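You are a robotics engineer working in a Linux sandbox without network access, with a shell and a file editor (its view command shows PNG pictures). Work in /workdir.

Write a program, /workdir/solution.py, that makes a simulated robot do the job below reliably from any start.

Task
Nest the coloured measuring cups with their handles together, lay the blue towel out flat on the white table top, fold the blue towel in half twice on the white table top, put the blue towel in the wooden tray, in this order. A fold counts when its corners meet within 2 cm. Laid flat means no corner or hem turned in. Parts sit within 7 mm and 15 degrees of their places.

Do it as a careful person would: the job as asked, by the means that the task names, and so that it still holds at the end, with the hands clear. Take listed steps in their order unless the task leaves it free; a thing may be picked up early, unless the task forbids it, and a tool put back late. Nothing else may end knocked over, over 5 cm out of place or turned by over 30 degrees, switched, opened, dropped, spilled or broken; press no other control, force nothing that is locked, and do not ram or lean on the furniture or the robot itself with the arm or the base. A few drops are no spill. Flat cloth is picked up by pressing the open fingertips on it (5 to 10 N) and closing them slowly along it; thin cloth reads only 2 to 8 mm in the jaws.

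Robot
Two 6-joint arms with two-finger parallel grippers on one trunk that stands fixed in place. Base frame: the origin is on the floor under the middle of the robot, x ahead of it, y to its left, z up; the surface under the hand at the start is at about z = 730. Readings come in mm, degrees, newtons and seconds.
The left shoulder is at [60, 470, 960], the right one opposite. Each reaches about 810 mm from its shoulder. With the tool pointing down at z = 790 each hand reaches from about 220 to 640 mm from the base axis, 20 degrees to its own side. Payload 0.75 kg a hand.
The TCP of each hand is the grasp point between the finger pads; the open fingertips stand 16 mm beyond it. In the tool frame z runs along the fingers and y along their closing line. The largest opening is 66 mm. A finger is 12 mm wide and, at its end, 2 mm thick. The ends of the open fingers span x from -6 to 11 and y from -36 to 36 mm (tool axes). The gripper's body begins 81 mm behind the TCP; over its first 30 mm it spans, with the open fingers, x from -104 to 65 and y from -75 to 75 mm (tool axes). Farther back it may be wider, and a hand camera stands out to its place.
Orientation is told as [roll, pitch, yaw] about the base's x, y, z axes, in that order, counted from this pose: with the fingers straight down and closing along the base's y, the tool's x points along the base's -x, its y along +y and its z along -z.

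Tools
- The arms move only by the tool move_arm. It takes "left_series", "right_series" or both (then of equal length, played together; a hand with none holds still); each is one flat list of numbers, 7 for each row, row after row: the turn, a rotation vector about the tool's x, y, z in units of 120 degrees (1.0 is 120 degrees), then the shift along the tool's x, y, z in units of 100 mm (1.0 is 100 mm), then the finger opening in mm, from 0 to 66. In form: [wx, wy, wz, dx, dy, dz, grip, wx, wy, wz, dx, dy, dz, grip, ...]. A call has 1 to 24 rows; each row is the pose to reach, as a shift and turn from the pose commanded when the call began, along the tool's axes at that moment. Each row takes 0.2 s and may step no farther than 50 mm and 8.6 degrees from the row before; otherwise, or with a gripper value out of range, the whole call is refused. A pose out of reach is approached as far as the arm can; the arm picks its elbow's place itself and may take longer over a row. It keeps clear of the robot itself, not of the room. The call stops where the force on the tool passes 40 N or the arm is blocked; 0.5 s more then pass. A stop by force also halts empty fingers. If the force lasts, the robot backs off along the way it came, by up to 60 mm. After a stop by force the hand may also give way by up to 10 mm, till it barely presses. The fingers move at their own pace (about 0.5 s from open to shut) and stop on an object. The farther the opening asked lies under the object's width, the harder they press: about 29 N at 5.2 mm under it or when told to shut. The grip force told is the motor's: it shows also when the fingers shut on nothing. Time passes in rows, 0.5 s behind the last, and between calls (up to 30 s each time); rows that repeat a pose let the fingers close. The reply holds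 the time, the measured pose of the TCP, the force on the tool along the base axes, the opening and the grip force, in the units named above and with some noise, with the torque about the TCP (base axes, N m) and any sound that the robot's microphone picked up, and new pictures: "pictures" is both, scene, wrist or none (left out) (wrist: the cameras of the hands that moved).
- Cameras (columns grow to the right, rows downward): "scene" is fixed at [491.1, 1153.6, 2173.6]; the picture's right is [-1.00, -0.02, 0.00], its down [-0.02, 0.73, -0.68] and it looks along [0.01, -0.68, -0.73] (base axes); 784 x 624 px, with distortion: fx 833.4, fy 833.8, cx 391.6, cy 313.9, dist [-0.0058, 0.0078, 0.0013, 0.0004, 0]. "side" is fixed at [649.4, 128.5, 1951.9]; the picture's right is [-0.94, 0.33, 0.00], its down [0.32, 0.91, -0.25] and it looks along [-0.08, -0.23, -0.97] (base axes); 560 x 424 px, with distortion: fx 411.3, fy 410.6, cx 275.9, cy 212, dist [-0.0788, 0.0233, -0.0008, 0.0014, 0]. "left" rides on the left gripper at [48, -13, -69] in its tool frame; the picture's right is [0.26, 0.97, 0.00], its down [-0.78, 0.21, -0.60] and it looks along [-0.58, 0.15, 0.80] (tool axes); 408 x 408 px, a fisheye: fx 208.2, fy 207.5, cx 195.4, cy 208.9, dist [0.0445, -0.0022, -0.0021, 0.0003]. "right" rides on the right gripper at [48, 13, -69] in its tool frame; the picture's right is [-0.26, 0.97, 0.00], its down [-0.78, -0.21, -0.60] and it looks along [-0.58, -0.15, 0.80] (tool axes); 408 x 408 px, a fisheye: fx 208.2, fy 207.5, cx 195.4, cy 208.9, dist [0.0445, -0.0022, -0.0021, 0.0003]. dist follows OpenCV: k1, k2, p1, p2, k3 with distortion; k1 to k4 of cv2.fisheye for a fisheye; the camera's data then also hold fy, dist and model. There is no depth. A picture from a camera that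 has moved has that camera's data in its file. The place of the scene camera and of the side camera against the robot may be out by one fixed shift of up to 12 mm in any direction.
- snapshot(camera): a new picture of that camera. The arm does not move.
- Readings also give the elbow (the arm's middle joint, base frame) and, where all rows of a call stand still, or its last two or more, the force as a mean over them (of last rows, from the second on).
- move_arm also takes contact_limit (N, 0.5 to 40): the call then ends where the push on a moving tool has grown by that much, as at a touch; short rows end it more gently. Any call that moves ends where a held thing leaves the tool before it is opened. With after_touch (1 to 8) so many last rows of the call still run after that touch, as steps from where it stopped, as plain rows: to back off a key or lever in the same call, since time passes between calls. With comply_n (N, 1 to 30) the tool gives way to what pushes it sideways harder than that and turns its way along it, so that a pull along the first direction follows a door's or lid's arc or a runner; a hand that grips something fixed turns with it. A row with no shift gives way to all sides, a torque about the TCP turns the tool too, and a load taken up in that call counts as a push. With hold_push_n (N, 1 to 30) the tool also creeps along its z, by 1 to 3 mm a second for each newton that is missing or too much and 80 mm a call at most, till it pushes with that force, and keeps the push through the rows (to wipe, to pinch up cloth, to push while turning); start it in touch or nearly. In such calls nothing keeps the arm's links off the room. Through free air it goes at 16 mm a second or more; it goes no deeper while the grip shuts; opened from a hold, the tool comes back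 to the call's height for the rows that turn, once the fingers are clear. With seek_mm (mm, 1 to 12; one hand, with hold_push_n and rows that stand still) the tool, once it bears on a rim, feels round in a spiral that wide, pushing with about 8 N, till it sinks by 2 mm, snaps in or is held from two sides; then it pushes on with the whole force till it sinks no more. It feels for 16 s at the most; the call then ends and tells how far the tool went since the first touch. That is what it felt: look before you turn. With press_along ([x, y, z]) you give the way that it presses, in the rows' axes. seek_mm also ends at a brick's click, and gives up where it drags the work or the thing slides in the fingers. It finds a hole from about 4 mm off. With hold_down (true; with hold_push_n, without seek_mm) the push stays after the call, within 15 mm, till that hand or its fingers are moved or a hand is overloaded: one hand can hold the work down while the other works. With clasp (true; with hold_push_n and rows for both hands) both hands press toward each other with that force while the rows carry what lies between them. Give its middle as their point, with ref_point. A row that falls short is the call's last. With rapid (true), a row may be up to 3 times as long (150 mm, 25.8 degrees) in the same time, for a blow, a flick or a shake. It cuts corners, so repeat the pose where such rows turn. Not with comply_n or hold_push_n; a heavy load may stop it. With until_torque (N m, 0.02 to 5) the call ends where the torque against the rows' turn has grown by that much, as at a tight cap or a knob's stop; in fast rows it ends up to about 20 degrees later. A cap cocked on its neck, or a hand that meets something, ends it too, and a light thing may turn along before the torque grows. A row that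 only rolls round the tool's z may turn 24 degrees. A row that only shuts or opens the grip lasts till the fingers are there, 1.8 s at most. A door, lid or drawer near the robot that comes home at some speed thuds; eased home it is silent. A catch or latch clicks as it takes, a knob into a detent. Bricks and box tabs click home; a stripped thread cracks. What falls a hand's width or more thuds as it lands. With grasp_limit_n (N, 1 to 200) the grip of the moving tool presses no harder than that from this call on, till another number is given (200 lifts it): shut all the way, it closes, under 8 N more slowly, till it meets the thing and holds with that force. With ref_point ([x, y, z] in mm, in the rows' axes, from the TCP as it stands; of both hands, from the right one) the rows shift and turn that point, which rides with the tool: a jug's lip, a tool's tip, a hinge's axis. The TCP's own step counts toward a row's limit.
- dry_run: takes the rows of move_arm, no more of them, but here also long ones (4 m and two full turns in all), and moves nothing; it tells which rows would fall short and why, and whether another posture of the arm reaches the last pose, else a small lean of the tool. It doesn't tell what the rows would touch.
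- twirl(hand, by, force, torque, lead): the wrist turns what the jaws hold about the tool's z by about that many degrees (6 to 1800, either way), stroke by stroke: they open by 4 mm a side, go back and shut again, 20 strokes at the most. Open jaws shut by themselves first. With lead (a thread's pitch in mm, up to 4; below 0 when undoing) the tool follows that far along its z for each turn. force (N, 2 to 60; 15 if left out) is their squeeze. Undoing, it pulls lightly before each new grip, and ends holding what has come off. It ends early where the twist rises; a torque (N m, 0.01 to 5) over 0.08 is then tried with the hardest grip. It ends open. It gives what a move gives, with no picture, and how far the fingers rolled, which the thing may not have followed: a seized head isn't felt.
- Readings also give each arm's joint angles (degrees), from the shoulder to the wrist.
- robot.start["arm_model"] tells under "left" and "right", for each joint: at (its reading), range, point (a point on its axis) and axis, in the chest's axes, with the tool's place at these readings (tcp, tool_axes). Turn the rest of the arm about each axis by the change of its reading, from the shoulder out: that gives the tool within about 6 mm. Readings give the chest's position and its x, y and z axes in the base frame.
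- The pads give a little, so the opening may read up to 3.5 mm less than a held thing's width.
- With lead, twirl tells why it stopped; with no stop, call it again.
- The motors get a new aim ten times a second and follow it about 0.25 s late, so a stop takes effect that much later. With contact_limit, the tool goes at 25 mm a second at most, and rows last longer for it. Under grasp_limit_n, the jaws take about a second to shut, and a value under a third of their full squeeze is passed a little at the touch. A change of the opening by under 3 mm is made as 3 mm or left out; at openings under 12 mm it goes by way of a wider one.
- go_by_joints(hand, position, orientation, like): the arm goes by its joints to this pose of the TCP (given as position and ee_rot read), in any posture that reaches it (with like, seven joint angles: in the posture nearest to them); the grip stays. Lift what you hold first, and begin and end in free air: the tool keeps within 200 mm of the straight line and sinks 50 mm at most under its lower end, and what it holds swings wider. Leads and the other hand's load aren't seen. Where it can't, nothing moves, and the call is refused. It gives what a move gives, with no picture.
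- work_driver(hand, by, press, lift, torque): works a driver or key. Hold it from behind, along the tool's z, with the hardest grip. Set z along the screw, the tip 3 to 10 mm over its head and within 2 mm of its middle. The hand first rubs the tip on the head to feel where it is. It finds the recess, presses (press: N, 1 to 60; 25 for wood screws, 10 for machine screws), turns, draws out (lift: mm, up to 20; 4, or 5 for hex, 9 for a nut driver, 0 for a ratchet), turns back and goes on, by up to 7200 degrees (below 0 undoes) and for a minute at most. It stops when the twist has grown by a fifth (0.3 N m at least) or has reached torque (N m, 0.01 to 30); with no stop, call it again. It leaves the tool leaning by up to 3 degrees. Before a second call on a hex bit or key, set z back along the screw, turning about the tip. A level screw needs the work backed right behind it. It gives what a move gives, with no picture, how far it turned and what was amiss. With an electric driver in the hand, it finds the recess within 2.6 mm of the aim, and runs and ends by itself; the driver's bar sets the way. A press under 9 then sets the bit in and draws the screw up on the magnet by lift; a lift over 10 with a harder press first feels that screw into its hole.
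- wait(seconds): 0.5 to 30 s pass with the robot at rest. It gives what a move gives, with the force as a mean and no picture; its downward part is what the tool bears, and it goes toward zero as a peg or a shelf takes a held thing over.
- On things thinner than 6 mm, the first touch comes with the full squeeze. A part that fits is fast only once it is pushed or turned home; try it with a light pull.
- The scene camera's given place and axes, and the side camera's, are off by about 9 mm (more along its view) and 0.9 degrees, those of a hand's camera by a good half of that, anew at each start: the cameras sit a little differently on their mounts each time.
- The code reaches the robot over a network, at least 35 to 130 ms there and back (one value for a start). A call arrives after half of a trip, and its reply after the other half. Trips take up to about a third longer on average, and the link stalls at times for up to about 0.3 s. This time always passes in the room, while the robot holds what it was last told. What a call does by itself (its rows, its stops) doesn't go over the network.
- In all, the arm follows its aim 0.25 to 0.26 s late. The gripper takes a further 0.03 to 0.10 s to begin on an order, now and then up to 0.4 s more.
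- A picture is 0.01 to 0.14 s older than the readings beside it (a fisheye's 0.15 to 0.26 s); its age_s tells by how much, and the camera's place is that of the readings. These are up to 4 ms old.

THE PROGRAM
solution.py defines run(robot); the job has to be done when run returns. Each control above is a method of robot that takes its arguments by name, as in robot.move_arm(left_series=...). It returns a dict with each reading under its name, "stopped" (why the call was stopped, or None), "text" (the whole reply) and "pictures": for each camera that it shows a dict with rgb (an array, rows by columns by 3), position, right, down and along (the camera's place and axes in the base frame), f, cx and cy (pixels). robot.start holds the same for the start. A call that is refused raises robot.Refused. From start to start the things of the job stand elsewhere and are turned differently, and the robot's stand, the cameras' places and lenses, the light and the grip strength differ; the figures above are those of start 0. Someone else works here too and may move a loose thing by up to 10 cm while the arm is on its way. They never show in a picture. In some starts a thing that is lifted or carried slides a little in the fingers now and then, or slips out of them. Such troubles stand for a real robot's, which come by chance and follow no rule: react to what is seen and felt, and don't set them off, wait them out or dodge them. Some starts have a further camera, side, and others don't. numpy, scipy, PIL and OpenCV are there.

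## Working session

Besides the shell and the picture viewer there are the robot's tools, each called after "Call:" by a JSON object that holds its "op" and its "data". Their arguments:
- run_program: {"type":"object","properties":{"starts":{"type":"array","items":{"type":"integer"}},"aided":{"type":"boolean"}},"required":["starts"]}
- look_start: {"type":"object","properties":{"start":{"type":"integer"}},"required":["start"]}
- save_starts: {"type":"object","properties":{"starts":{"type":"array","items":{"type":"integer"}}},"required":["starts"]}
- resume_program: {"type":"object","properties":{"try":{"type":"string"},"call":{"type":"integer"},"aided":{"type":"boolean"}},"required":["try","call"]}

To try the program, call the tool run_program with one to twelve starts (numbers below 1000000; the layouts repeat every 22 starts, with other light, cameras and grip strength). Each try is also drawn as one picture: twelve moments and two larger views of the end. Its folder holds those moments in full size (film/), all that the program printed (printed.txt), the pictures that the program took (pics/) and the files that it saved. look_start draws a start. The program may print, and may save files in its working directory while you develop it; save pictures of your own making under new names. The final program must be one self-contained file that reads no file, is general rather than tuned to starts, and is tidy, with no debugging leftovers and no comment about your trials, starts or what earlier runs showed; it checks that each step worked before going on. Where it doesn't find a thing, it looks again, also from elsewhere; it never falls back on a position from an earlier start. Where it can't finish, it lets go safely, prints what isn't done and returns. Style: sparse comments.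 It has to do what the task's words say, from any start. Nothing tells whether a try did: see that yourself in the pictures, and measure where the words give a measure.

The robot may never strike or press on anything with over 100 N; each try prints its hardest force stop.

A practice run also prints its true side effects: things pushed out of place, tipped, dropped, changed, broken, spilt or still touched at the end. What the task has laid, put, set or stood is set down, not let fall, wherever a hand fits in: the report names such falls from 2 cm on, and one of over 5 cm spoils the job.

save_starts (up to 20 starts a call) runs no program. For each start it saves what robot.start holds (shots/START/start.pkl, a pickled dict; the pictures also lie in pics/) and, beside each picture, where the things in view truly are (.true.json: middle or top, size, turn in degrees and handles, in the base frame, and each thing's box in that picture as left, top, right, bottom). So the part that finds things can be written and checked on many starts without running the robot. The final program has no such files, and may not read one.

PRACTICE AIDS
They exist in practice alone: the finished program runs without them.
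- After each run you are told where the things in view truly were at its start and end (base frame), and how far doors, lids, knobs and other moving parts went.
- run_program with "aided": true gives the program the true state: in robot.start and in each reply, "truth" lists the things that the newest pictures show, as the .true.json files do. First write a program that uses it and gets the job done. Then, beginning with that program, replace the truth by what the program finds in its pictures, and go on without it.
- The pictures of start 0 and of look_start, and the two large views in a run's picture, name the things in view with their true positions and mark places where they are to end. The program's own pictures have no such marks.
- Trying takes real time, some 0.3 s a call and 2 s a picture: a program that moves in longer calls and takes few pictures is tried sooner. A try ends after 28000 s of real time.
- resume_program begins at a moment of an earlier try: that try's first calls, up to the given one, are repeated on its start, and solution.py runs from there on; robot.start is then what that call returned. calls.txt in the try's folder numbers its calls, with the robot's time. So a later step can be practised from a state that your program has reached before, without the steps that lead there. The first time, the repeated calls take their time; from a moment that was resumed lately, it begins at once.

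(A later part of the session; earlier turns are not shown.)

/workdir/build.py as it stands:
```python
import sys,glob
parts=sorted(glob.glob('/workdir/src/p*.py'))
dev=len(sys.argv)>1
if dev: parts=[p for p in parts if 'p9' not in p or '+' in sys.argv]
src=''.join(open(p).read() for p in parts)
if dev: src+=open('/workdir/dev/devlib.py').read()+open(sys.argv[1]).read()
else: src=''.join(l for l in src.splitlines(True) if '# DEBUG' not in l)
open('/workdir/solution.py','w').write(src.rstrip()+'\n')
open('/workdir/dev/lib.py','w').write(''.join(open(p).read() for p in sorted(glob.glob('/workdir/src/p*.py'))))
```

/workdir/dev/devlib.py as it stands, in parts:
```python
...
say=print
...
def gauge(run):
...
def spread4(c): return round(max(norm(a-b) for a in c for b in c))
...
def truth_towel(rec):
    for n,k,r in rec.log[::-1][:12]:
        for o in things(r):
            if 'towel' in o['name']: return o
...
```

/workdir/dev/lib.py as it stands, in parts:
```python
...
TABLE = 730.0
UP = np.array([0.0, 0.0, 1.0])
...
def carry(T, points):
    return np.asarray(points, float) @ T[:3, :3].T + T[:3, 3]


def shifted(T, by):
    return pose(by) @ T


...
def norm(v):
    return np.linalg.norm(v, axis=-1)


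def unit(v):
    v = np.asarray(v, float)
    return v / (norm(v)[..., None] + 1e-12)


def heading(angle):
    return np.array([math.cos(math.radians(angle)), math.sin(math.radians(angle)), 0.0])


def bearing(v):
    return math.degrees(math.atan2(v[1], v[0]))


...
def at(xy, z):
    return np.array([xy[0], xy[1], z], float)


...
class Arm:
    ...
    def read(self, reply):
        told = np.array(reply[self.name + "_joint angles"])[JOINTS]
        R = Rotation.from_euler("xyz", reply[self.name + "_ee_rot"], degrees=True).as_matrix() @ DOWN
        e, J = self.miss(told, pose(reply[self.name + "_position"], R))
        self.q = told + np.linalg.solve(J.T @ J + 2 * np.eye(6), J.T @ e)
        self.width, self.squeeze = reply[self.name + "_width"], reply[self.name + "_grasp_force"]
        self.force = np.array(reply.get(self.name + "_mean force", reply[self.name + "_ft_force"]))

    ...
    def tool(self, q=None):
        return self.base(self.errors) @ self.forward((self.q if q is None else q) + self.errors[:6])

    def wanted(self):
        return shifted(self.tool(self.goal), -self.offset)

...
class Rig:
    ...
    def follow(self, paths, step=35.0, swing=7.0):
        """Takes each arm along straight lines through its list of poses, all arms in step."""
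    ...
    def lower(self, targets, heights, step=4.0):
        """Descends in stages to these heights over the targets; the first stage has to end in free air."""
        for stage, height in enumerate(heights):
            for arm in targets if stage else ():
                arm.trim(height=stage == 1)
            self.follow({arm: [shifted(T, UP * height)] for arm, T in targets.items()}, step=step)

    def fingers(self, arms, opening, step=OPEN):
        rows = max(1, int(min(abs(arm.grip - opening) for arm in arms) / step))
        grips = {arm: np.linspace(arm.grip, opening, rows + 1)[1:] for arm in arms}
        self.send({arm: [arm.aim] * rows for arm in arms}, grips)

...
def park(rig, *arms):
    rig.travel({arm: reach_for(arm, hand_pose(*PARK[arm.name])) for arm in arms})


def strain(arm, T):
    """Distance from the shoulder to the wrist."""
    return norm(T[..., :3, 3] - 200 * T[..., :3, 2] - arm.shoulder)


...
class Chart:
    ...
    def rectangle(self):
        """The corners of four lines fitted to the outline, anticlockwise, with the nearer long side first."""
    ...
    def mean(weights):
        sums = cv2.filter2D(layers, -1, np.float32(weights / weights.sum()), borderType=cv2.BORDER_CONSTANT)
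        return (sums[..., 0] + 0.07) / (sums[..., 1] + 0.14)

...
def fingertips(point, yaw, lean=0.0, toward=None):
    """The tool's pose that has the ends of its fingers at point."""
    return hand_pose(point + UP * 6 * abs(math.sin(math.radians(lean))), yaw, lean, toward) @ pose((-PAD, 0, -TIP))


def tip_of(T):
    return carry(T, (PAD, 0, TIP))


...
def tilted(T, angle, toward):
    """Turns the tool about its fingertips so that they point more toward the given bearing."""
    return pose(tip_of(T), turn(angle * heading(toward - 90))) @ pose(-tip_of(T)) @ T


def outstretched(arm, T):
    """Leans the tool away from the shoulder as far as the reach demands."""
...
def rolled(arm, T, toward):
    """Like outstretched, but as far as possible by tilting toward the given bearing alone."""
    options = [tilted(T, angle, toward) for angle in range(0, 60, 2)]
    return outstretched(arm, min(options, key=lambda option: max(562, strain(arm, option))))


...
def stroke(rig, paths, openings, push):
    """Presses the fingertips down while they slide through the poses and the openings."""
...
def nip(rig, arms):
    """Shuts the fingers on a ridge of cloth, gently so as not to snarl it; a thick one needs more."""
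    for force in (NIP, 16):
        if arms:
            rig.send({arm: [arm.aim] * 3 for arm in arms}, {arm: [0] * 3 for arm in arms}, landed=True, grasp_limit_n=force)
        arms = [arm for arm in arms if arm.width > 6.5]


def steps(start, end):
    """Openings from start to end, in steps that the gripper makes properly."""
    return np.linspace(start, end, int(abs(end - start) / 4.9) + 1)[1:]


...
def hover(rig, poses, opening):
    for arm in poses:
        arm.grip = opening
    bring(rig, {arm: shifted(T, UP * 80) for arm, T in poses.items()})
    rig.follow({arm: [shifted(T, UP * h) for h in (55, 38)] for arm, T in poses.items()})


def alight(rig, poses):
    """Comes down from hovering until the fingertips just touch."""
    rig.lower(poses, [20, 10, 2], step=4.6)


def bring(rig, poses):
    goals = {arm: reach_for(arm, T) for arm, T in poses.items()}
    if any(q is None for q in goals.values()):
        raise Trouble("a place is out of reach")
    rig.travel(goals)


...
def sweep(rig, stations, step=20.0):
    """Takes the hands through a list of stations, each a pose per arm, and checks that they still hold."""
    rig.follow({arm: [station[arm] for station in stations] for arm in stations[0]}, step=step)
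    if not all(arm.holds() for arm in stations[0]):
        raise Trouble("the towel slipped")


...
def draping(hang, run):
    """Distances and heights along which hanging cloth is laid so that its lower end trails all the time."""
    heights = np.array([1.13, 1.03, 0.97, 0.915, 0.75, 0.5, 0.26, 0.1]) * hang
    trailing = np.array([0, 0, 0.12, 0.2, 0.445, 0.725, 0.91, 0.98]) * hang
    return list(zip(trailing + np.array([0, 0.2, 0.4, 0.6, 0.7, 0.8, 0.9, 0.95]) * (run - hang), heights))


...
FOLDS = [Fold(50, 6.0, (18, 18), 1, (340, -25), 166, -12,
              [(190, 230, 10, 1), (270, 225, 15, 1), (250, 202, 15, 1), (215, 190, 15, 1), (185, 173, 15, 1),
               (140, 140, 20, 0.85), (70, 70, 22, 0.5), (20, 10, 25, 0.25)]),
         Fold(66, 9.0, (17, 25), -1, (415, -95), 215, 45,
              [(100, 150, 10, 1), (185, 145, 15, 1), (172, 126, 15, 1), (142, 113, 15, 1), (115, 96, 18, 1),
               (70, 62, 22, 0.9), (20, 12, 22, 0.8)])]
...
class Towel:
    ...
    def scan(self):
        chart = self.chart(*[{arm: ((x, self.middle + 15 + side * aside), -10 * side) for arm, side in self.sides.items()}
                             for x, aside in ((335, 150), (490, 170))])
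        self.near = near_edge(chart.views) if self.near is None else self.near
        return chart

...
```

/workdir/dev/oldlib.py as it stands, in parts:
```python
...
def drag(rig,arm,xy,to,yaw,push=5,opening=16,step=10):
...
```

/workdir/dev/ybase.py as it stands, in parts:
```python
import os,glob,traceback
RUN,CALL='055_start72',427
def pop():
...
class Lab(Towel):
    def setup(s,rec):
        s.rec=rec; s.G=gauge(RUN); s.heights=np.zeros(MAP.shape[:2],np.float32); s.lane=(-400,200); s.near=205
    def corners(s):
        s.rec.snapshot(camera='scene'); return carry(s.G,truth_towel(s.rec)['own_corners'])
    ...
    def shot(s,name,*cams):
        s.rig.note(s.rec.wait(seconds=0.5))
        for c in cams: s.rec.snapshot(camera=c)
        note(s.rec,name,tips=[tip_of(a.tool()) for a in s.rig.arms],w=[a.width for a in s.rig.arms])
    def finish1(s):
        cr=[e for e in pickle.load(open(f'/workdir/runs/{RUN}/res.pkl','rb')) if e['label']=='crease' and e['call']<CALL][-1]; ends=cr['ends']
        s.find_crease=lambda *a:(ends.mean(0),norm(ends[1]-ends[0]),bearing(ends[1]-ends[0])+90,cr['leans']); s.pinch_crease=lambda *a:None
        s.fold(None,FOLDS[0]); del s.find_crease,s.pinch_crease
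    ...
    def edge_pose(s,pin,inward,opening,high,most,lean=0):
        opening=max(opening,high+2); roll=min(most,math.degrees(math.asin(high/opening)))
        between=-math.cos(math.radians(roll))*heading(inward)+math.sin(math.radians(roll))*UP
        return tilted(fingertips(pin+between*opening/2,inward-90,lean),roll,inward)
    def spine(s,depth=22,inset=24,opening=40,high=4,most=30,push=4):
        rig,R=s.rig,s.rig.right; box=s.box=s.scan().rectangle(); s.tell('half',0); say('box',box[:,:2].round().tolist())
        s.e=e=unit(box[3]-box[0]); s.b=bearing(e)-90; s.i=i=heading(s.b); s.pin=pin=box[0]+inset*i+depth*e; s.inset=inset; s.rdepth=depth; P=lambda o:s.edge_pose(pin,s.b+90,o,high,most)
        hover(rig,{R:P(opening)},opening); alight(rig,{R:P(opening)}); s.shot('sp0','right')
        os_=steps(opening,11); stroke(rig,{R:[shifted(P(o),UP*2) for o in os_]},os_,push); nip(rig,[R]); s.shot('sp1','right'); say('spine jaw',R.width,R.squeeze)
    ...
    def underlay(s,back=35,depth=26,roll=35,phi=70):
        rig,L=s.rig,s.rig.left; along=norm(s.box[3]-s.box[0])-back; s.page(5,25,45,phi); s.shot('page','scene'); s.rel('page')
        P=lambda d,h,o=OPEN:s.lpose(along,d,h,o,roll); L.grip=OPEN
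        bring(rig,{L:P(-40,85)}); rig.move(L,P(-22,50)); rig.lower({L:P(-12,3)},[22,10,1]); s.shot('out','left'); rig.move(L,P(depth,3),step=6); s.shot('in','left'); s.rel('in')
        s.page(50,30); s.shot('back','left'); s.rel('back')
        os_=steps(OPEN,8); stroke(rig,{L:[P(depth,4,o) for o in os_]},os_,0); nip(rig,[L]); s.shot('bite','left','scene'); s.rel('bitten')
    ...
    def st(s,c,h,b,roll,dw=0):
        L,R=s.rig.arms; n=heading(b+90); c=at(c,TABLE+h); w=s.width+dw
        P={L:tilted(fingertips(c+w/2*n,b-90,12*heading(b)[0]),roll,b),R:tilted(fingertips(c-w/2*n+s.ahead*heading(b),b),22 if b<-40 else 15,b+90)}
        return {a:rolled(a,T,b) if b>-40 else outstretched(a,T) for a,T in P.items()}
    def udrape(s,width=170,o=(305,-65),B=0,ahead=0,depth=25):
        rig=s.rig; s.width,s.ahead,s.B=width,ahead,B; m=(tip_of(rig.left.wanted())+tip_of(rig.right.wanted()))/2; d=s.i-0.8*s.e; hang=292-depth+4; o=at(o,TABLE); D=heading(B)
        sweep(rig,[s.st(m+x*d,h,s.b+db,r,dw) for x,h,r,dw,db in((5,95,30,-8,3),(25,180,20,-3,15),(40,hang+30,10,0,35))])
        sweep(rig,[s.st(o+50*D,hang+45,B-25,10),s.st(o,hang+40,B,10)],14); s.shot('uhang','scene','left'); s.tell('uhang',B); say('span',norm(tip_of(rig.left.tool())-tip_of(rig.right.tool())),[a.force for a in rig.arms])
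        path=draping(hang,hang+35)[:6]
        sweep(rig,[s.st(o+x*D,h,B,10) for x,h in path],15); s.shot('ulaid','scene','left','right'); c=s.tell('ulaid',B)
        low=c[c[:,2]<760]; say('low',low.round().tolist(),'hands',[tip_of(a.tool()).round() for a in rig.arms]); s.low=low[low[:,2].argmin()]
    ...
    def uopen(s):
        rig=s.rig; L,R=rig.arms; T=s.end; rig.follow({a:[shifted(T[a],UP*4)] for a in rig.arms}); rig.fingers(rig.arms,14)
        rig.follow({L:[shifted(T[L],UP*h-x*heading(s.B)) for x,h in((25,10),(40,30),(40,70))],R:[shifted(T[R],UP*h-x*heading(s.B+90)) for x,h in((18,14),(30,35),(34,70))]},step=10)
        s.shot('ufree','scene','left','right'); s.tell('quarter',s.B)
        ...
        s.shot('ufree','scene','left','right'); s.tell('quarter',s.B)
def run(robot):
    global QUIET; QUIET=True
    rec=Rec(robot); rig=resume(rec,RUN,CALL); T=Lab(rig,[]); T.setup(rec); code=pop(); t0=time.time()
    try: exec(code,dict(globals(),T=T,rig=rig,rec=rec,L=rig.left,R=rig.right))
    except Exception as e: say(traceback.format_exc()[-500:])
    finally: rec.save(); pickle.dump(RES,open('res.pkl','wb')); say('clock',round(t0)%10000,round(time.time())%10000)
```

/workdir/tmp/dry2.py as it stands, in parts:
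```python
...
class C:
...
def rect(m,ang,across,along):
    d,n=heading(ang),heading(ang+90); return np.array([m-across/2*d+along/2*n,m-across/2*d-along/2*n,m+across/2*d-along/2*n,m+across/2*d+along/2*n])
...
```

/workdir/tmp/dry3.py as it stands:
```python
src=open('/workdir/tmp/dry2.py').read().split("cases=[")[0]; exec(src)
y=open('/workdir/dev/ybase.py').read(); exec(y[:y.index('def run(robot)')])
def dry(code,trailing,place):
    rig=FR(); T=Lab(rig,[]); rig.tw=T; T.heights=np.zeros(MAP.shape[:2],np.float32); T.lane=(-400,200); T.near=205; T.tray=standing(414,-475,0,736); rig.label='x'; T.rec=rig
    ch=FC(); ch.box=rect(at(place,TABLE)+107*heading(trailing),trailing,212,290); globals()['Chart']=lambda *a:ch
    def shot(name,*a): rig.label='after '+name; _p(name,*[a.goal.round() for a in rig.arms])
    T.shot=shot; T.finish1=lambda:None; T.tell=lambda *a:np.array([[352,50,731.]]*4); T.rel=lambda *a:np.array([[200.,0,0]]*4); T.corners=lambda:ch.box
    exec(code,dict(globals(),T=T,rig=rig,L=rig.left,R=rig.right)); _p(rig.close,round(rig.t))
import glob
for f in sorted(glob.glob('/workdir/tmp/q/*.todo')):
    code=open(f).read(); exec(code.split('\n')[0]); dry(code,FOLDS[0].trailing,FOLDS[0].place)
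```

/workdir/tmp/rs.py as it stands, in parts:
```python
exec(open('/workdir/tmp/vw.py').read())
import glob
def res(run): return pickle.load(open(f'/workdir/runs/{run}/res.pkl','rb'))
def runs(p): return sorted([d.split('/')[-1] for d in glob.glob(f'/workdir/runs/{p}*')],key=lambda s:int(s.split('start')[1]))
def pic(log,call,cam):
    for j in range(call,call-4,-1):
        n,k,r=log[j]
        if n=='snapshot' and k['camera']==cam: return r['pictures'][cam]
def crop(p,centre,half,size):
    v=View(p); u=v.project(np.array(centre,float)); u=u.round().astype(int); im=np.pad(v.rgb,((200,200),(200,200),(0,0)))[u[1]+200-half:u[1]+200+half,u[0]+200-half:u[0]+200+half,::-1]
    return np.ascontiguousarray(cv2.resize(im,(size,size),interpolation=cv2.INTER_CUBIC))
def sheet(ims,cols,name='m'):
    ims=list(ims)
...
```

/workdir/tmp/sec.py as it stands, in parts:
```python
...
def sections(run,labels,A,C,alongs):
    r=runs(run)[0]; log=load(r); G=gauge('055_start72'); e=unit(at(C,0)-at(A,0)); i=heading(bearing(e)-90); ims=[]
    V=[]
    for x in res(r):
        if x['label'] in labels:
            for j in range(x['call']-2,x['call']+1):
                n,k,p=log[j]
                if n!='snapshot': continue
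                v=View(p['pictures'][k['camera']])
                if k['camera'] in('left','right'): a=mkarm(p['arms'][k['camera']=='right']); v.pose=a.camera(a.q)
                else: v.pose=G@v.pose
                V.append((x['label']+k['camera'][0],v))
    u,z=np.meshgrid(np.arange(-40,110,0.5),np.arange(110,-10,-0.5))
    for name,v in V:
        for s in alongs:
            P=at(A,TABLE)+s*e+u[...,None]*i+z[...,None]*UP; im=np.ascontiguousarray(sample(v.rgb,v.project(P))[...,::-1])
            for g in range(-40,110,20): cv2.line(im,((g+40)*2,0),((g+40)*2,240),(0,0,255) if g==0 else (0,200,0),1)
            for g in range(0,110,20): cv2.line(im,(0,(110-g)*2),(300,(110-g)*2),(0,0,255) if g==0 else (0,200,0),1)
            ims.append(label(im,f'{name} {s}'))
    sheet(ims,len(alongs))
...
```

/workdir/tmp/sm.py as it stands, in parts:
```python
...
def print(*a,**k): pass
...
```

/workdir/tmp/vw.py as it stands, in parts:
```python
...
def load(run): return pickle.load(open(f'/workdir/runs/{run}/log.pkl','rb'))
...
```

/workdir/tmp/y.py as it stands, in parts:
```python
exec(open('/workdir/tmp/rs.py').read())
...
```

View /workdir/tmp/m.png

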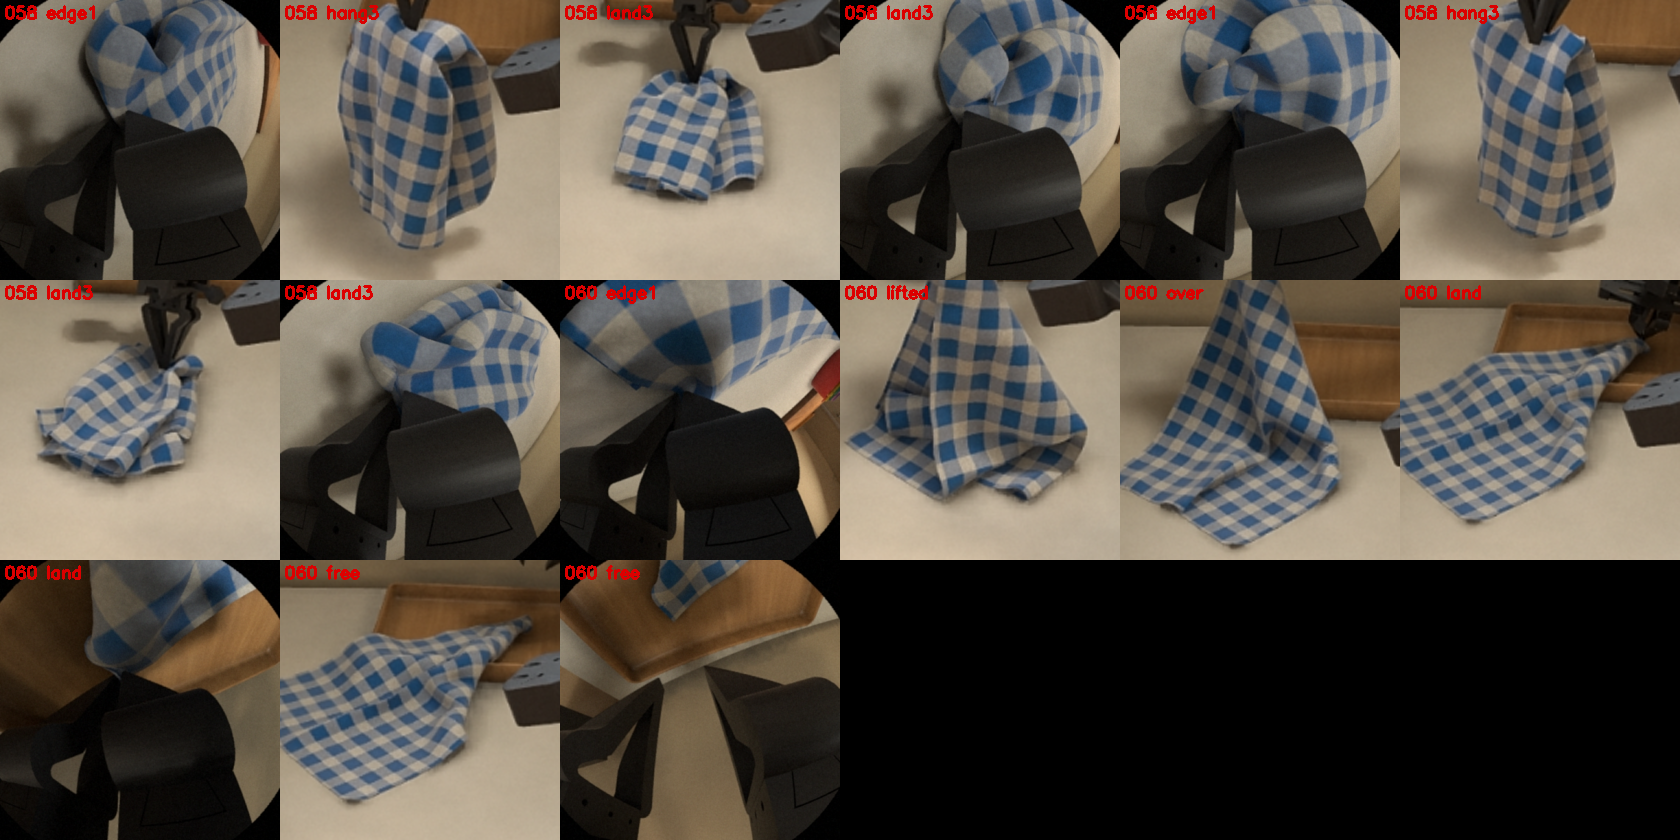

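```bash
cd /workdir && python3 - <<'E'
s=open('dev/ybase.py').read()
new='''    def ab(s,name):
        c=s.corners(); say(name,round(s.rec.t),'q',spread4(c),(c-[0,0,730]).round().astype(int).tolist(),'tips',[(tip_of(a.tool())-[0,0,730]).round().astype(int).tolist() for a in s.rig.arms],[a.width for a in s.rig.arms],'top',truth_towel(s.rec)['top_z']); return c
    def uclose2(s,back=35,aside=33,roll=35,high=7):
        rig=s.rig; B=s.B; D=heading(B); N=heading(B+90); p=s.low+back*D-(aside+s.width/2)*N
        sweep(rig,[s.st(p+x*D,h,B,r) for x,h,r in((140-back,105,roll/2),(62,75,roll),(40,55,roll))],12); s.shot('upeek','scene','left','right'); c=s.ab('peek')
        low=c[c[:,2].argsort()[:2]]; p=((low@D).mean()+back)*D+((low@N).max()-aside-s.width/2)*N
        sweep(rig,[s.st(p+x*D,h,B,roll) for x,h in((12,high+25),(0,high+13))],12)
        s.end=s.st(p,high,B,roll); rig.lower(s.end,[6,1]); s.shot('uclosed','scene','left','right'); s.ab('closed')
    def take(s,k,share=0.5,depth=28,opening=46,high=6,most=30,push=4,twist=0):
        rig,R=s.rig,s.rig.right; box=s.box=s.scan().rectangle(); park(rig,rig.left); s.c0=s.ab('before'); a,b=box[k],box[k-3]; s.inward=inward=bearing(b-a)+90+twist
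        s.pin=pin=a+share*(b-a)+depth*heading(inward); s.depth=depth; say('box',box[:,:2].round().tolist())
        for lean in range(0,45,3):
            P=lambda o:s.edge_pose(pin,inward,o,high,most,lean)
            if max(strain(R,P(o)) for o in(opening,13))<562: break
        hover(rig,{R:P(opening)},opening); alight(rig,{R:P(opening)}); s.shot('take0','right')
        os_=steps(opening,14); stroke(rig,{R:[shifted(P(o),UP*2) for o in os_]},os_,push); nip(rig,[R]); s.shot('take1','right','scene'); say('lean',lean); s.ab('taken')
    def hp(s,p,h,inward,roll=20): return {s.rig.right:rolled(s.rig.right,tilted(fingertips(at(p,TABLE+h),inward-90),roll,inward),inward)}
    def go(s,name,*pts,step=15):
        sweep(s.rig,[s.hp(*p) for p in pts],step); s.shot(name,'scene','right'); s.ab(name)
    def traypose(s): return carry(s.G,np.array([414,-475,736.])),-4
    def free(s,inward,opening=20):
        rig,R=s.rig,s.rig.right; T=R.wanted(); rig.fingers([R],opening)
        rig.follow({R:[outstretched(R,shifted(T,UP*h-x*heading(inward))) for x,h in((8,10),(18,35),(22,90))]},step=10); s.shot('free','scene','right'); s.ab('free')
        bring(rig,{R:outstretched(R,fingertips(at(tip_of(T)+80*heading(inward),TABLE+230),90))}); s.shot('end','scene','right')
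'''
s=s.replace("def run(robot):",new+"def run(robot):")
open('dev/ybase.py','w').write(s)
E
rm tmp/q/12.todo
cat > tmp/q/13.todo <<'E'
FOLDS[0].trailing=8; FOLDS[0].place=(350,-135)
T.finish1(); T.spine(inset=20); T.underlay(); T.udrape(); T.uclose2(); T.uopen(); T.ab('quarter')
T.take(1); p,i=T.pin,T.inward; d=heading(i); hang=215-28+5
T.go('h60',(p,12,i),(p+10*d,60,i)); T.go('h120',(p+35*d,120,i)); T.go('hang',(p+70*d,180,i),(p+90*d,hang+45,i))
c,f=T.traypose(); D=heading(f); e=c-(107-28)*D
T.go('over',((p+e+hang*D)/2,hang+55,(i+f)/2),(e+(hang+10)*D,hang+55,f))
T.go('land',*[(e+(hang+10-x)*D,h+6,f) for x,h in draping(hang,hang+10)],(e,16,f)); T.free(f)
E
python3 - <<'E'
s=open('/workdir/tmp/dry3.py').read()
s=s.replace("T.corners=lambda:ch.box","T.corners=lambda:ch.box; T.G=np.eye(4); T.ab=lambda *a:np.array([[365,10,731.]]*4); tk=T.take\n    def take(*a,**k): ch.box=rect(at((438,-97),TABLE),T.B if hasattr(T,'B') else 0,146,212); tk(*a,**k)\n    T.take=take")
open('/workdir/tmp/dry3.py','w').write(s)
E
python3 build.py dev/ybase.py && python3 tmp/dry3.py
```

```text
box [[331.0, 9.0], [371.0, -278.0], [581.0, -249.0], [541.0, 38.0]]
sp0 [40. 34. 56.  3. 74. 34.] [ 59.  49.  73.  -2.  53. 143.]
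sp1 [40. 34. 56.  3. 74. 34.] [ 63.  47.  81. -23.  41. 162.]
spine jaw 3 8
page [40. 34. 56.  3. 74. 34.] [ 52.  35.  76. -15.  54. 141.]
out [  37.   55.   65.   41.   38. -158.] [ 52.  35.  76. -15.  54. 141.]
in [  39.   62.   52.   36.   42. -149.] [ 52.  35.  76. -15.  54. 141.]
back [  39.   62.   52.   36.   42. -149.] [ 61.  39.  81. -20.  48. 155.]
bite [  38.   59.   60.   40.   38. -156.] [ 61.  39.  81. -20.  48. 155.]
uhang [ 63.  10.  83.  -2.  57. -23.] [ 44.  -8. 104.  18.  60.  37.]
span 170.00461103262728 [array([-5.1,  7.2, -1.9]), array([ 2.2,  1.4, -2.4])]
ulaid [ 47.  46.  58. -13.  47. -35.] [28. 43. 60. 18. 70. 22.]
low [[352.0, 50.0, 731.0], [352.0, 50.0, 731.0], [352.0, 50.0, 731.0], [352.0, 50.0, 731.0]] hands [array([529.,  20., 867.]), array([ 529., -150.,  865.])]
upeek [ 58.  41.  88. -46.  28.   7.] [34. 34. 94. 22. 44. 20.]
uclosed [ 63.  51.  80. -49.  30.  13.] [ 32.  34. 106.  28.  33.  10.]
ufree [ 68.  40.  86. -44.  36.  11.] [ 27.  22. 110.  24.  42.  11.]
box [[365.0, 9.0], [365.0, -203.0], [511.0, -203.0], [511.0, 9.0]]
take0 [ 29. -15. 117.   3.  75.   3.] [31. 39. 95. 14. 42. 22.]
     ! after take0 right tip [ 443. -193.  739.] wrist [ 442. -223.  951.] q [31. 39. 94. 14. 42. 22.] step 15 touch False
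take1 [ 29. -15. 117.   3.  75.   3.] [ 26.  39. 101.  45.  35. -10.]
lean 0
h60 [ 29. -15. 117.   3.  75.   3.] [30. 33. 96. 30. 43. 10.]
h120 [ 29. -15. 117.   3.  75.   3.] [33. 28. 90. 25. 51. 19.]
hang [ 29. -15. 117.   3.  75.   3.] [38. 27. 69. 20. 70. 32.]
over [ 29. -15. 117.   3.  75.   3.] [-3.  9. 95.  3. 53. 89.]Traceback (most recent call last):
  File "/workdir/tmp/dry3.py", line 13, in <module>
    code=open(f).read(); exec(code.split('\n')[0]); dry(code,FOLDS[0].trailing,FOLDS[0].place)
                                                    ~~~^^^^^^^^^^^^^^^^^^^^^^^^^^^^^^^^^^^^^^^
  File "/workdir/tmp/dry3.py", line 10, in dry
    exec(code,dict(globals(),T=T,rig=rig,L=rig.left,R=rig.right)); _p(rig.close,round(rig.t))
    ~~~~^^^^^^^^^^^^^^^^^^^^^^^^^^^^^^^^^^^^^^^^^^^^^^^^^^^^^^^^^
  File "<string>", line 7, in <module>
  File "<string>", line 109, in go
  File "<string>", line 1508, in sweep
  File "<string>", line 378, in follow
Trouble: the right hand cannot reach [ 334. -472.  769.]
```

```bash
cd /workdir && sed -i 's/c,f=T.traypose(); /c,f=T.traypose(); f+=180; /' tmp/q/13.todo && python3 tmp/dry3.py | tail -7
```

```text
h120 [ 29. -15. 117.   3.  75.   3.] [33. 28. 90. 25. 51. 19.]
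hang [ 29. -15. 117.   3.  75.   3.] [38. 27. 69. 20. 70. 32.]
over [ 29. -15. 117.   3.  75.   3.] [ -2.  -9. 116.   5.  91. -90.]
land [ 29. -15. 117.   3.  75.   3.] [ -3.  48.  77.   4.  74. -91.]
free [ 29. -15. 117.   3.  75.   3.] [ -3.  43.  67.   4.  89. -91.]
end [ 29. -15. 117.   3.  75.   3.] [ -2.   1. 105.   4.  73. -94.]
{'x': 77, 'after sp0': 101, 'after sp1': 50, 'after page': 16, 'after out': 24, 'after in': 13, 'after back': 10, 'after bite': 27, 'after uhang': 43, 'after ulaid': 37, 'after upeek': 52, 'after uclosed': 55, 'after ufree': 81, 'after take0': 120, 'after take1': 120, 'after h60': 120, 'after h120': 120, 'after hang': 120, 'after over': 120, 'after land': 120, 'after free': 120} 109
```

Call:
{"op": "resume_program", "data": {"try": "055_start72", "call": 427, "aided": true}}

```text
start 72: the program ran to its end; ended at 752 s after 153 calls; force stops 0; side effects: none; picture: runs/066_start72/film.png
truly, at the start (base frame, mm): plastic measure middle [520.0, 187.0, 753.0], turned 2.0 degrees; plastic measure middle [644.0, -54.0, 753.0], turned -12.0 degrees; plastic measure middle [290.0, 296.0, 753.0], turned 106.0 degrees; plastic measure middle [330.0, 135.0, 752.0], turned -177.0 degrees; plastic measure middle [539.0, 321.0, 752.0], turned -12.0 degrees; plastic measure middle [375.0, 22.0, 752.0], turned -179.0 degrees; plastic measure middle [256.0, -59.0, 751.0], turned -8.0 degrees; blue towel middle [467.0, -225.0, 763.0], its own corners [[522.0, -235.0, 731.0], [405.0, -333.0, 731.0], [485.0, -299.0, 757.0], [450.0, -86.0, 731.0]], 19% lying open; white table top top [545.0, -140.0, 730.0], turned 90.0 degrees; wooden tray top [414.0, -475.0, 736.0], turned -94.0 degrees
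truly, at the end (base frame, mm): plastic measure middle [432.0, 303.0, 753.0], turned 58.0 degrees; plastic measure middle [434.0, 304.0, 757.0], turned 58.0 degrees; plastic measure middle [433.0, 304.0, 761.0], turned 58.0 degrees; plastic measure middle [429.0, 303.0, 764.0], turned 60.0 degrees; plastic measure middle [428.0, 304.0, 768.0], turned 57.0 degrees; plastic measure middle [427.0, 305.0, 771.0], turned 55.0 degrees; plastic measure middle [429.0, 304.0, 775.0], turned 58.0 degrees; blue towel middle [393.0, -475.0, 749.0], its own corners [[290.0, -509.0, 738.0], [293.0, -521.0, 747.0], [303.0, -523.0, 737.0], [305.0, -526.0, 744.0]], 23% lying open; white table top top [545.0, -140.0, 730.0], turned 90.0 degrees; wooden tray top [414.0, -475.0, 736.0], turned -94.0 degrees; wooden tray middle [414.0, -475.0, 745.0], turned -94.0 degrees
0, -279.0], [593.0, -246.0], [548.0, 48.0]]
spine jaw 2.6 14.0
page 641 [[210, 2, 3], [210, -4, 2], [179, 272, 1], [199, 299, 1]] [65.7, 2.6]
in 656 [[215, 2, 11], [216, 7, 12], [179, 272, 1], [198, 299, 1]] [65.7, 2.6]
back 660 [[214, 5, 21], [214, 8, 22], [178, 272, 1], [197, 299, 1]] [65.7, 2.6]
bitten 666 [[212, 4, 29], [212, 13, 36], [179, 268, 1], [199, 294, 1]] [3.2, 2.6]
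uhang 674 q 293 q3 293 [[-11, 6, 330], [-3, 9, 330], [14, -16, 39], [-21, -31, 53]] top 1064.0 [2.6, 2.6]
span 165.50310700257995 [array([  4.1, -10.5,   1.1]), array([-4. , -0.2, -2.3])]
ulaid 680 q 224 q3 224 [[50, 5, 158], [53, 6, 161], [-103, -12, 1], [-99, -27, 16]] top 891.0 [2.6, 2.5]
low [[359.0, 31.0, 731.0], [363.0, 16.0, 746.0]] hands [array([529.,  17., 867.]), array([ 528., -148.,  867.])]
peek 685 q 87 [[412, 28, 74], [413, 28, 75], [367, 33, 1], [369, 17, 16]] tips [[432, -4, 55], [433, -169, 56]] [2.6, 2.5] top 806.0
closed 690 q 40 [[383, 29, 32], [386, 29, 36], [367, 31, 1], [369, 15, 16]] tips [[402, -4, 13], [403, -168, 10]] [2.9, 2.6] top 768.0
quarter 696 q 16 q3 15 [[0, -2, 11], [-1, -4, 12], [0, 6, 1], [-5, -5, 12]] top 771.0 [13.8, 13.6]
quarter 696 q 16 [[362, 21, 11], [361, 19, 12], [362, 29, 1], [357, 18, 12]] tips [[362, 0, 76], [404, -207, 76]] [13.8, 13.6] top 771.0
before 706 q 16 [[362, 21, 11], [361, 19, 12], [362, 29, 1], [357, 18, 12]] tips [[299, 327, 254], [491, -247, 234]] [65.8, 65.5] top 771.0
box [[356.0, 27.0], [377.0, -185.0], [508.0, -172.0], [499.0, 38.0]]
lean 0
taken 719 q 14 [[361, 28, 9], [361, 27, 10], [363, 34, 1], [356, 26, 10]] tips [[295, 329, 253], [442, -162, 3]] [65.8, 6.2] top 768.0
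h60 722 q 14 [[361, 35, 9], [360, 33, 10], [362, 42, 1], [356, 33, 10]] tips [[296, 329, 253], [441, -142, 61]] [65.8, 2.4] top 799.0
h120 725 q 13 [[360, 20, 8], [359, 18, 9], [361, 26, 1], [355, 17, 9]] tips [[296, 329, 254], [438, -117, 121]] [65.8, 2.4] top 853.0
hang 728 q 42 [[387, -68, 13], [378, -53, 18], [399, -89, 11], [388, -84, 17]] tips [[295, 329, 254], [431, -64, 235]] [65.8, 2.4] top 968.0
over 737 q 35 [[296, -509, 23], [285, -493, 30], [311, -516, 25], [297, -519, 29]] tips [[295, 329, 254], [290, -467, 248]] [65.8, 2.2] top 979.0
land 744 q 23 [[289, -510, 8], [292, -522, 17], [301, -524, 7], [304, -527, 14]] tips [[295, 329, 255], [495, -483, 19]] [65.8, 2.8] top 776.0
free 749 q 23 [[289, -510, 8], [292, -522, 17], [302, -524, 7], [304, -527, 14]] tips [[295, 329, 255], [515, -485, 107]] [65.8, 19.7] top 776.0
clock 9726 51
```

```bash
cd /workdir && python3 tmp/y.py 066 cols=6 size=300 half=85 'only=upeek|uclosed|ufree|take|h60|h120|hang$|over|land$|free|end'
```

```text
(no output)
```

View /workdir/tmp/m.png

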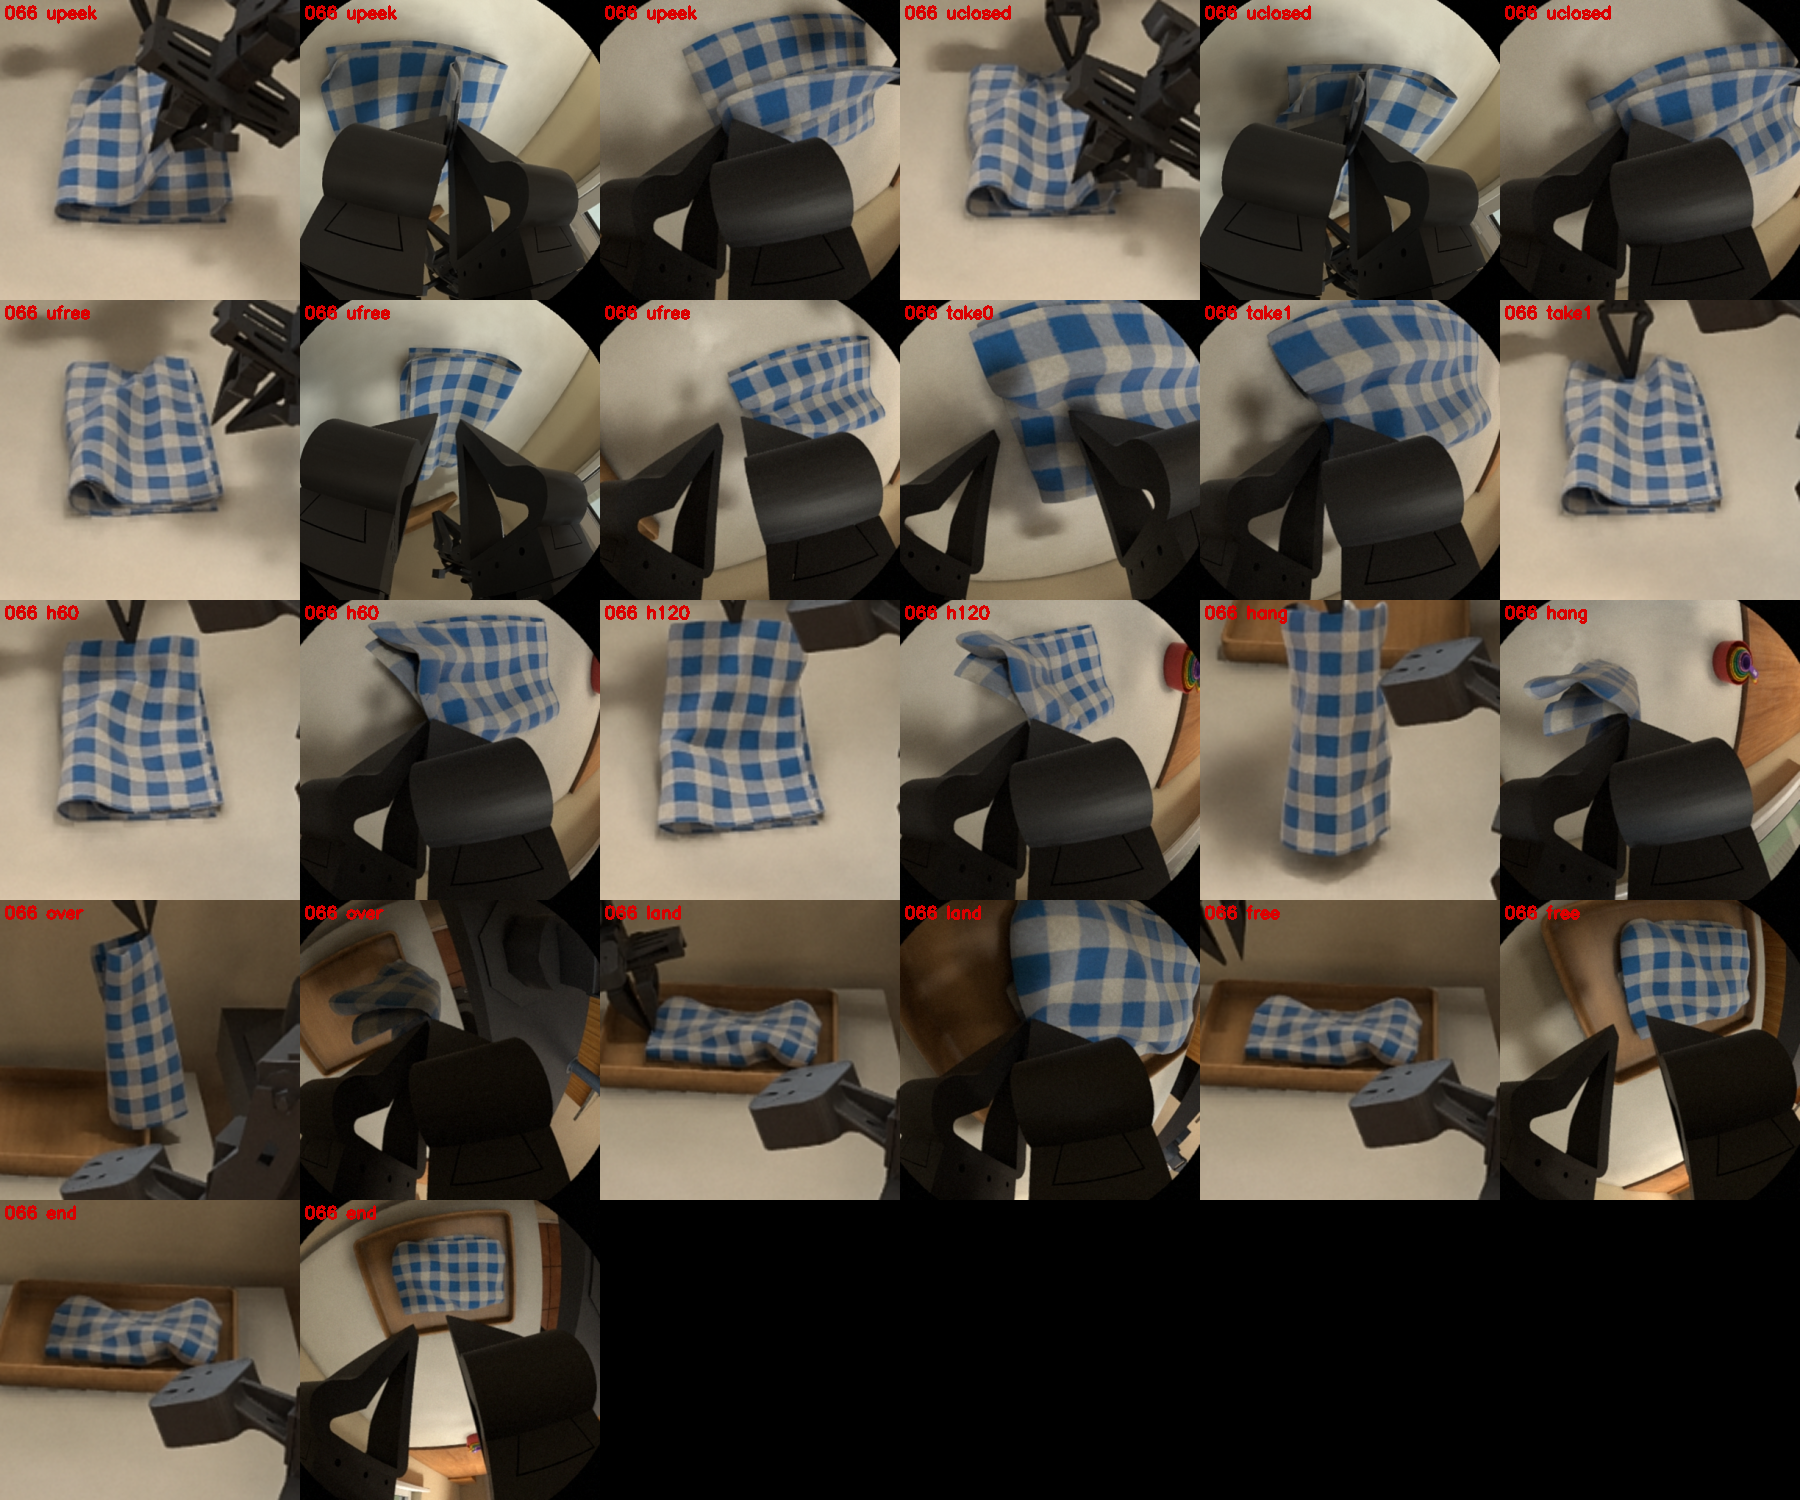

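```bash
cd /workdir && python3 - <<'E'
import pickle
r=pickle.load(open('runs/066_start72/res.pkl','rb')); print([(e['label'],e['call']) for e in r if e['label'] in('ufree','uclosed','take0')])
E
awk '$1>=510 && $1<=535' runs/066_start72/calls.txt | cut -c1-90; tail -1 runs/066_start72/calls.txt | cut -c1-80
```

```text
[('uclosed', 82), ('ufree', 90), ('take0', 109)]
510 690.1 s snapshot
511 690.9 s move_arm
512 691.8 s move_arm
513 694.4 s move_arm
514 695.5 s wait
515 695.5 s snapshot
516 695.6 s snapshot
517 695.6 s snapshot
518 695.7 s snapshot
519 695.7 s snapshot
520 699.3 s move_arm
521 700.4 s wait
522 700.4 s snapshot
523 700.5 s snapshot
524 701.9 s move_arm
525 703.0 s wait
526 703.0 s snapshot
527 703.1 s snapshot
528 705.5 s move_arm
529 705.6 s snapshot
530 707.1 s move_arm
531 708.1 s move_arm
532 709.5 s move_arm
533 710.6 s move_arm
534 711.6 s move_arm
535 712.6 s wait
580 751.8 s snapshot
```

```bash
cd /workdir && python3 - <<'E'
s=open('dev/ybase.py').read()
new='''    def drag(s,centre,final,long,high=65,floor=6,a=70,b=170,parts=5,roll=20):
        rig=s.rig; d0,d1=-heading(s.inward),-heading(final); span=long-s.depth-35
        P0,P1=s.pin-span*d0,at(centre,TABLE)+(long/2-s.depth-span)*d1; C=np.array([P0,P0+a*d0,P1-b*d1,P1]); t=np.linspace(0,1,200)[:,None]
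        tail=(1-t)**3*C[0]+3*t*(1-t)**2*C[1]+3*t*t*(1-t)*C[2]+t**3*C[3]; way=unit(np.gradient(tail,axis=0)); left=np.r_[norm(np.diff(tail,axis=0))[::-1].cumsum()[::-1],0]
        pts=[(s.pin,12,s.inward,roll)]+[(tail[k]+(span-0.35*high)*way[k],high,bearing(way[k])+180,roll) for k in range(0,200,5)]
        pts+=[(P1+(span-0.35*high*f)*d1,floor+10+(high-floor-10)*f,final,roll) for f in (1,0.5,0)]
        for k,part in enumerate(np.array_split(np.arange(len(pts)),parts)): s.go('drag%d'%k,*[pts[j] for j in part])
'''
s=s.replace("def run(robot):",new+"def run(robot):").replace("gauge(RUN)","gauge('055_start72')").replace("RUN,CALL='055_start72',427","RUN,CALL='066_start72',514")
open('dev/ybase.py','w').write(s)
E
cat > tmp/q/14.todo <<'E'
FOLDS[0].trailing=8; FOLDS[0].place=(350,-135)
T.take(2,depth=32,opening=52,most=20); c,f=T.traypose(); T.drag(c-12*heading(f+90),f+90,146); T.free(f+90)
E
python3 build.py dev/ybase.py && python3 tmp/dry3.py
```

```text
box [[365.0, 9.0], [365.0, -203.0], [511.0, -203.0], [511.0, 9.0]]
take0 [ 29. -15. 117.   3.  75.   3.] [ 29.  56.  66.  41.  54. -83.]
take1 [ 29. -15. 117.   3.  75.   3.] [ 27.  61.  56.  42.  68. -76.]
lean 30
drag0 [ 29. -15. 117.   3.  75.   3.] [ 28.  41.  79.  27.  62. -16.]
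drag1 [ 29. -15. 117.   3.  75.   3.] [ 22.  29. 103.  31.  43.  -1.]
drag2 [ 29. -15. 117.   3.  75.   3.] [ 10.  22. 115.  34.  40.  -9.]
drag3 [ 29. -15. 117.   3.  75.   3.] [ -7.  20. 119.  33.  44. -25.]
drag4 [ 29. -15. 117.   3.  75.   3.] [-22.  30. 115.  31.  44. -42.]
free [ 29. -15. 117.   3.  75.   3.] [-25.  18. 111.  25.  59. -36.]
end [ 29. -15. 117.   3.  75.   3.] [  2.   2. 104.   4.  73. -90.]
{'x': 120, 'after take0': 120, 'after take1': 120, 'after drag0': 120, 'after drag1': 120, 'after drag2': 120, 'after drag3': 120, 'after drag4': 120, 'after free': 120} 42
```

Call:
{"op": "resume_program", "data": {"try": "066_start72", "call": 514, "aided": true}}

```text
start 72: the program ran to its end; ended at 750 s after 58 calls; force stops 0; side effects: none; picture: runs/067_start72/film.png
truly, at the start (base frame, mm): plastic measure middle [520.0, 187.0, 753.0], turned 2.0 degrees; plastic measure middle [644.0, -54.0, 753.0], turned -12.0 degrees; plastic measure middle [290.0, 296.0, 753.0], turned 106.0 degrees; plastic measure middle [330.0, 135.0, 752.0], turned -177.0 degrees; plastic measure middle [539.0, 321.0, 752.0], turned -12.0 degrees; plastic measure middle [375.0, 22.0, 752.0], turned -179.0 degrees; plastic measure middle [256.0, -59.0, 751.0], turned -8.0 degrees; blue towel middle [467.0, -225.0, 763.0], its own corners [[522.0, -235.0, 731.0], [405.0, -333.0, 731.0], [485.0, -299.0, 757.0], [450.0, -86.0, 731.0]], 19% lying open; white table top top [545.0, -140.0, 730.0], turned 90.0 degrees; wooden tray top [414.0, -475.0, 736.0], turned -94.0 degrees
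truly, at the end (base frame, mm): plastic measure middle [432.0, 303.0, 753.0], turned 58.0 degrees; plastic measure middle [434.0, 304.0, 757.0], turned 58.0 degrees; plastic measure middle [433.0, 304.0, 761.0], turned 58.0 degrees; plastic measure middle [429.0, 303.0, 764.0], turned 60.0 degrees; plastic measure middle [428.0, 304.0, 768.0], turned 57.0 degrees; plastic measure middle [427.0, 305.0, 771.0], turned 55.0 degrees; plastic measure middle [429.0, 304.0, 775.0], turned 58.0 degrees; blue towel middle [401.0, -463.0, 744.0], its own corners [[488.0, -382.0, 746.0], [485.0, -396.0, 745.0], [487.0, -375.0, 741.0], [477.0, -374.0, 752.0]], 24% lying open; white table top top [545.0, -140.0, 730.0], turned 90.0 degrees; wooden tray top [414.0, -475.0, 736.0], turned -94.0 degrees; wooden tray middle [414.0, -475.0, 745.0], turned -94.0 degrees
before 705 q 16 [[362, 21, 11], [361, 19, 12], [362, 29, 1], [357, 18, 12]] tips [[298, 326, 254], [490, -247, 234]] [65.8, 65.5] top 771.0
box [[356.0, 27.0], [376.0, -183.0], [508.0, -172.0], [499.0, 38.0]]
lean 36
taken 720 q 16 [[363, 22, 10], [364, 18, 11], [362, 29, 1], [357, 19, 12]] tips [[296, 329, 253], [483, -72, 6]] [65.8, 2.9] top 778.0
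drag0 726 q 15 [[413, -6, 9], [412, -9, 11], [418, -1, 1], [407, -5, 11]] tips [[295, 329, 254], [449, -140, 63]] [65.8, 2.4] top 811.0
drag1 730 q 14 [[466, -72, 9], [463, -74, 10], [473, -71, 1], [462, -69, 10]] tips [[295, 329, 254], [438, -214, 63]] [65.8, 2.4] top 809.0
drag2 733 q 15 [[476, -179, 9], [473, -181, 10], [483, -179, 1], [472, -175, 11]] tips [[295, 329, 254], [426, -314, 64]] [65.8, 2.4] top 810.0
drag3 737 q 14 [[484, -294, 7], [479, -301, 8], [490, -295, 1], [481, -288, 7]] tips [[295, 329, 254], [415, -430, 65]] [65.8, 2.4] top 811.0
drag4 740 q 25 [[487, -384, 16], [484, -398, 15], [486, -376, 12], [476, -375, 22]] tips [[295, 329, 254], [412, -530, 17]] [65.8, 2.6] top 770.0
free 746 q 24 [[487, -383, 16], [484, -397, 15], [486, -376, 11], [476, -375, 22]] tips [[295, 329, 254], [408, -551, 103]] [65.8, 19.6] top 770.0
clock 360 468
```

```bash
cd /workdir && python3 tmp/y.py 067 cols=6 size=300 half=85
```

```text
(no output)
```

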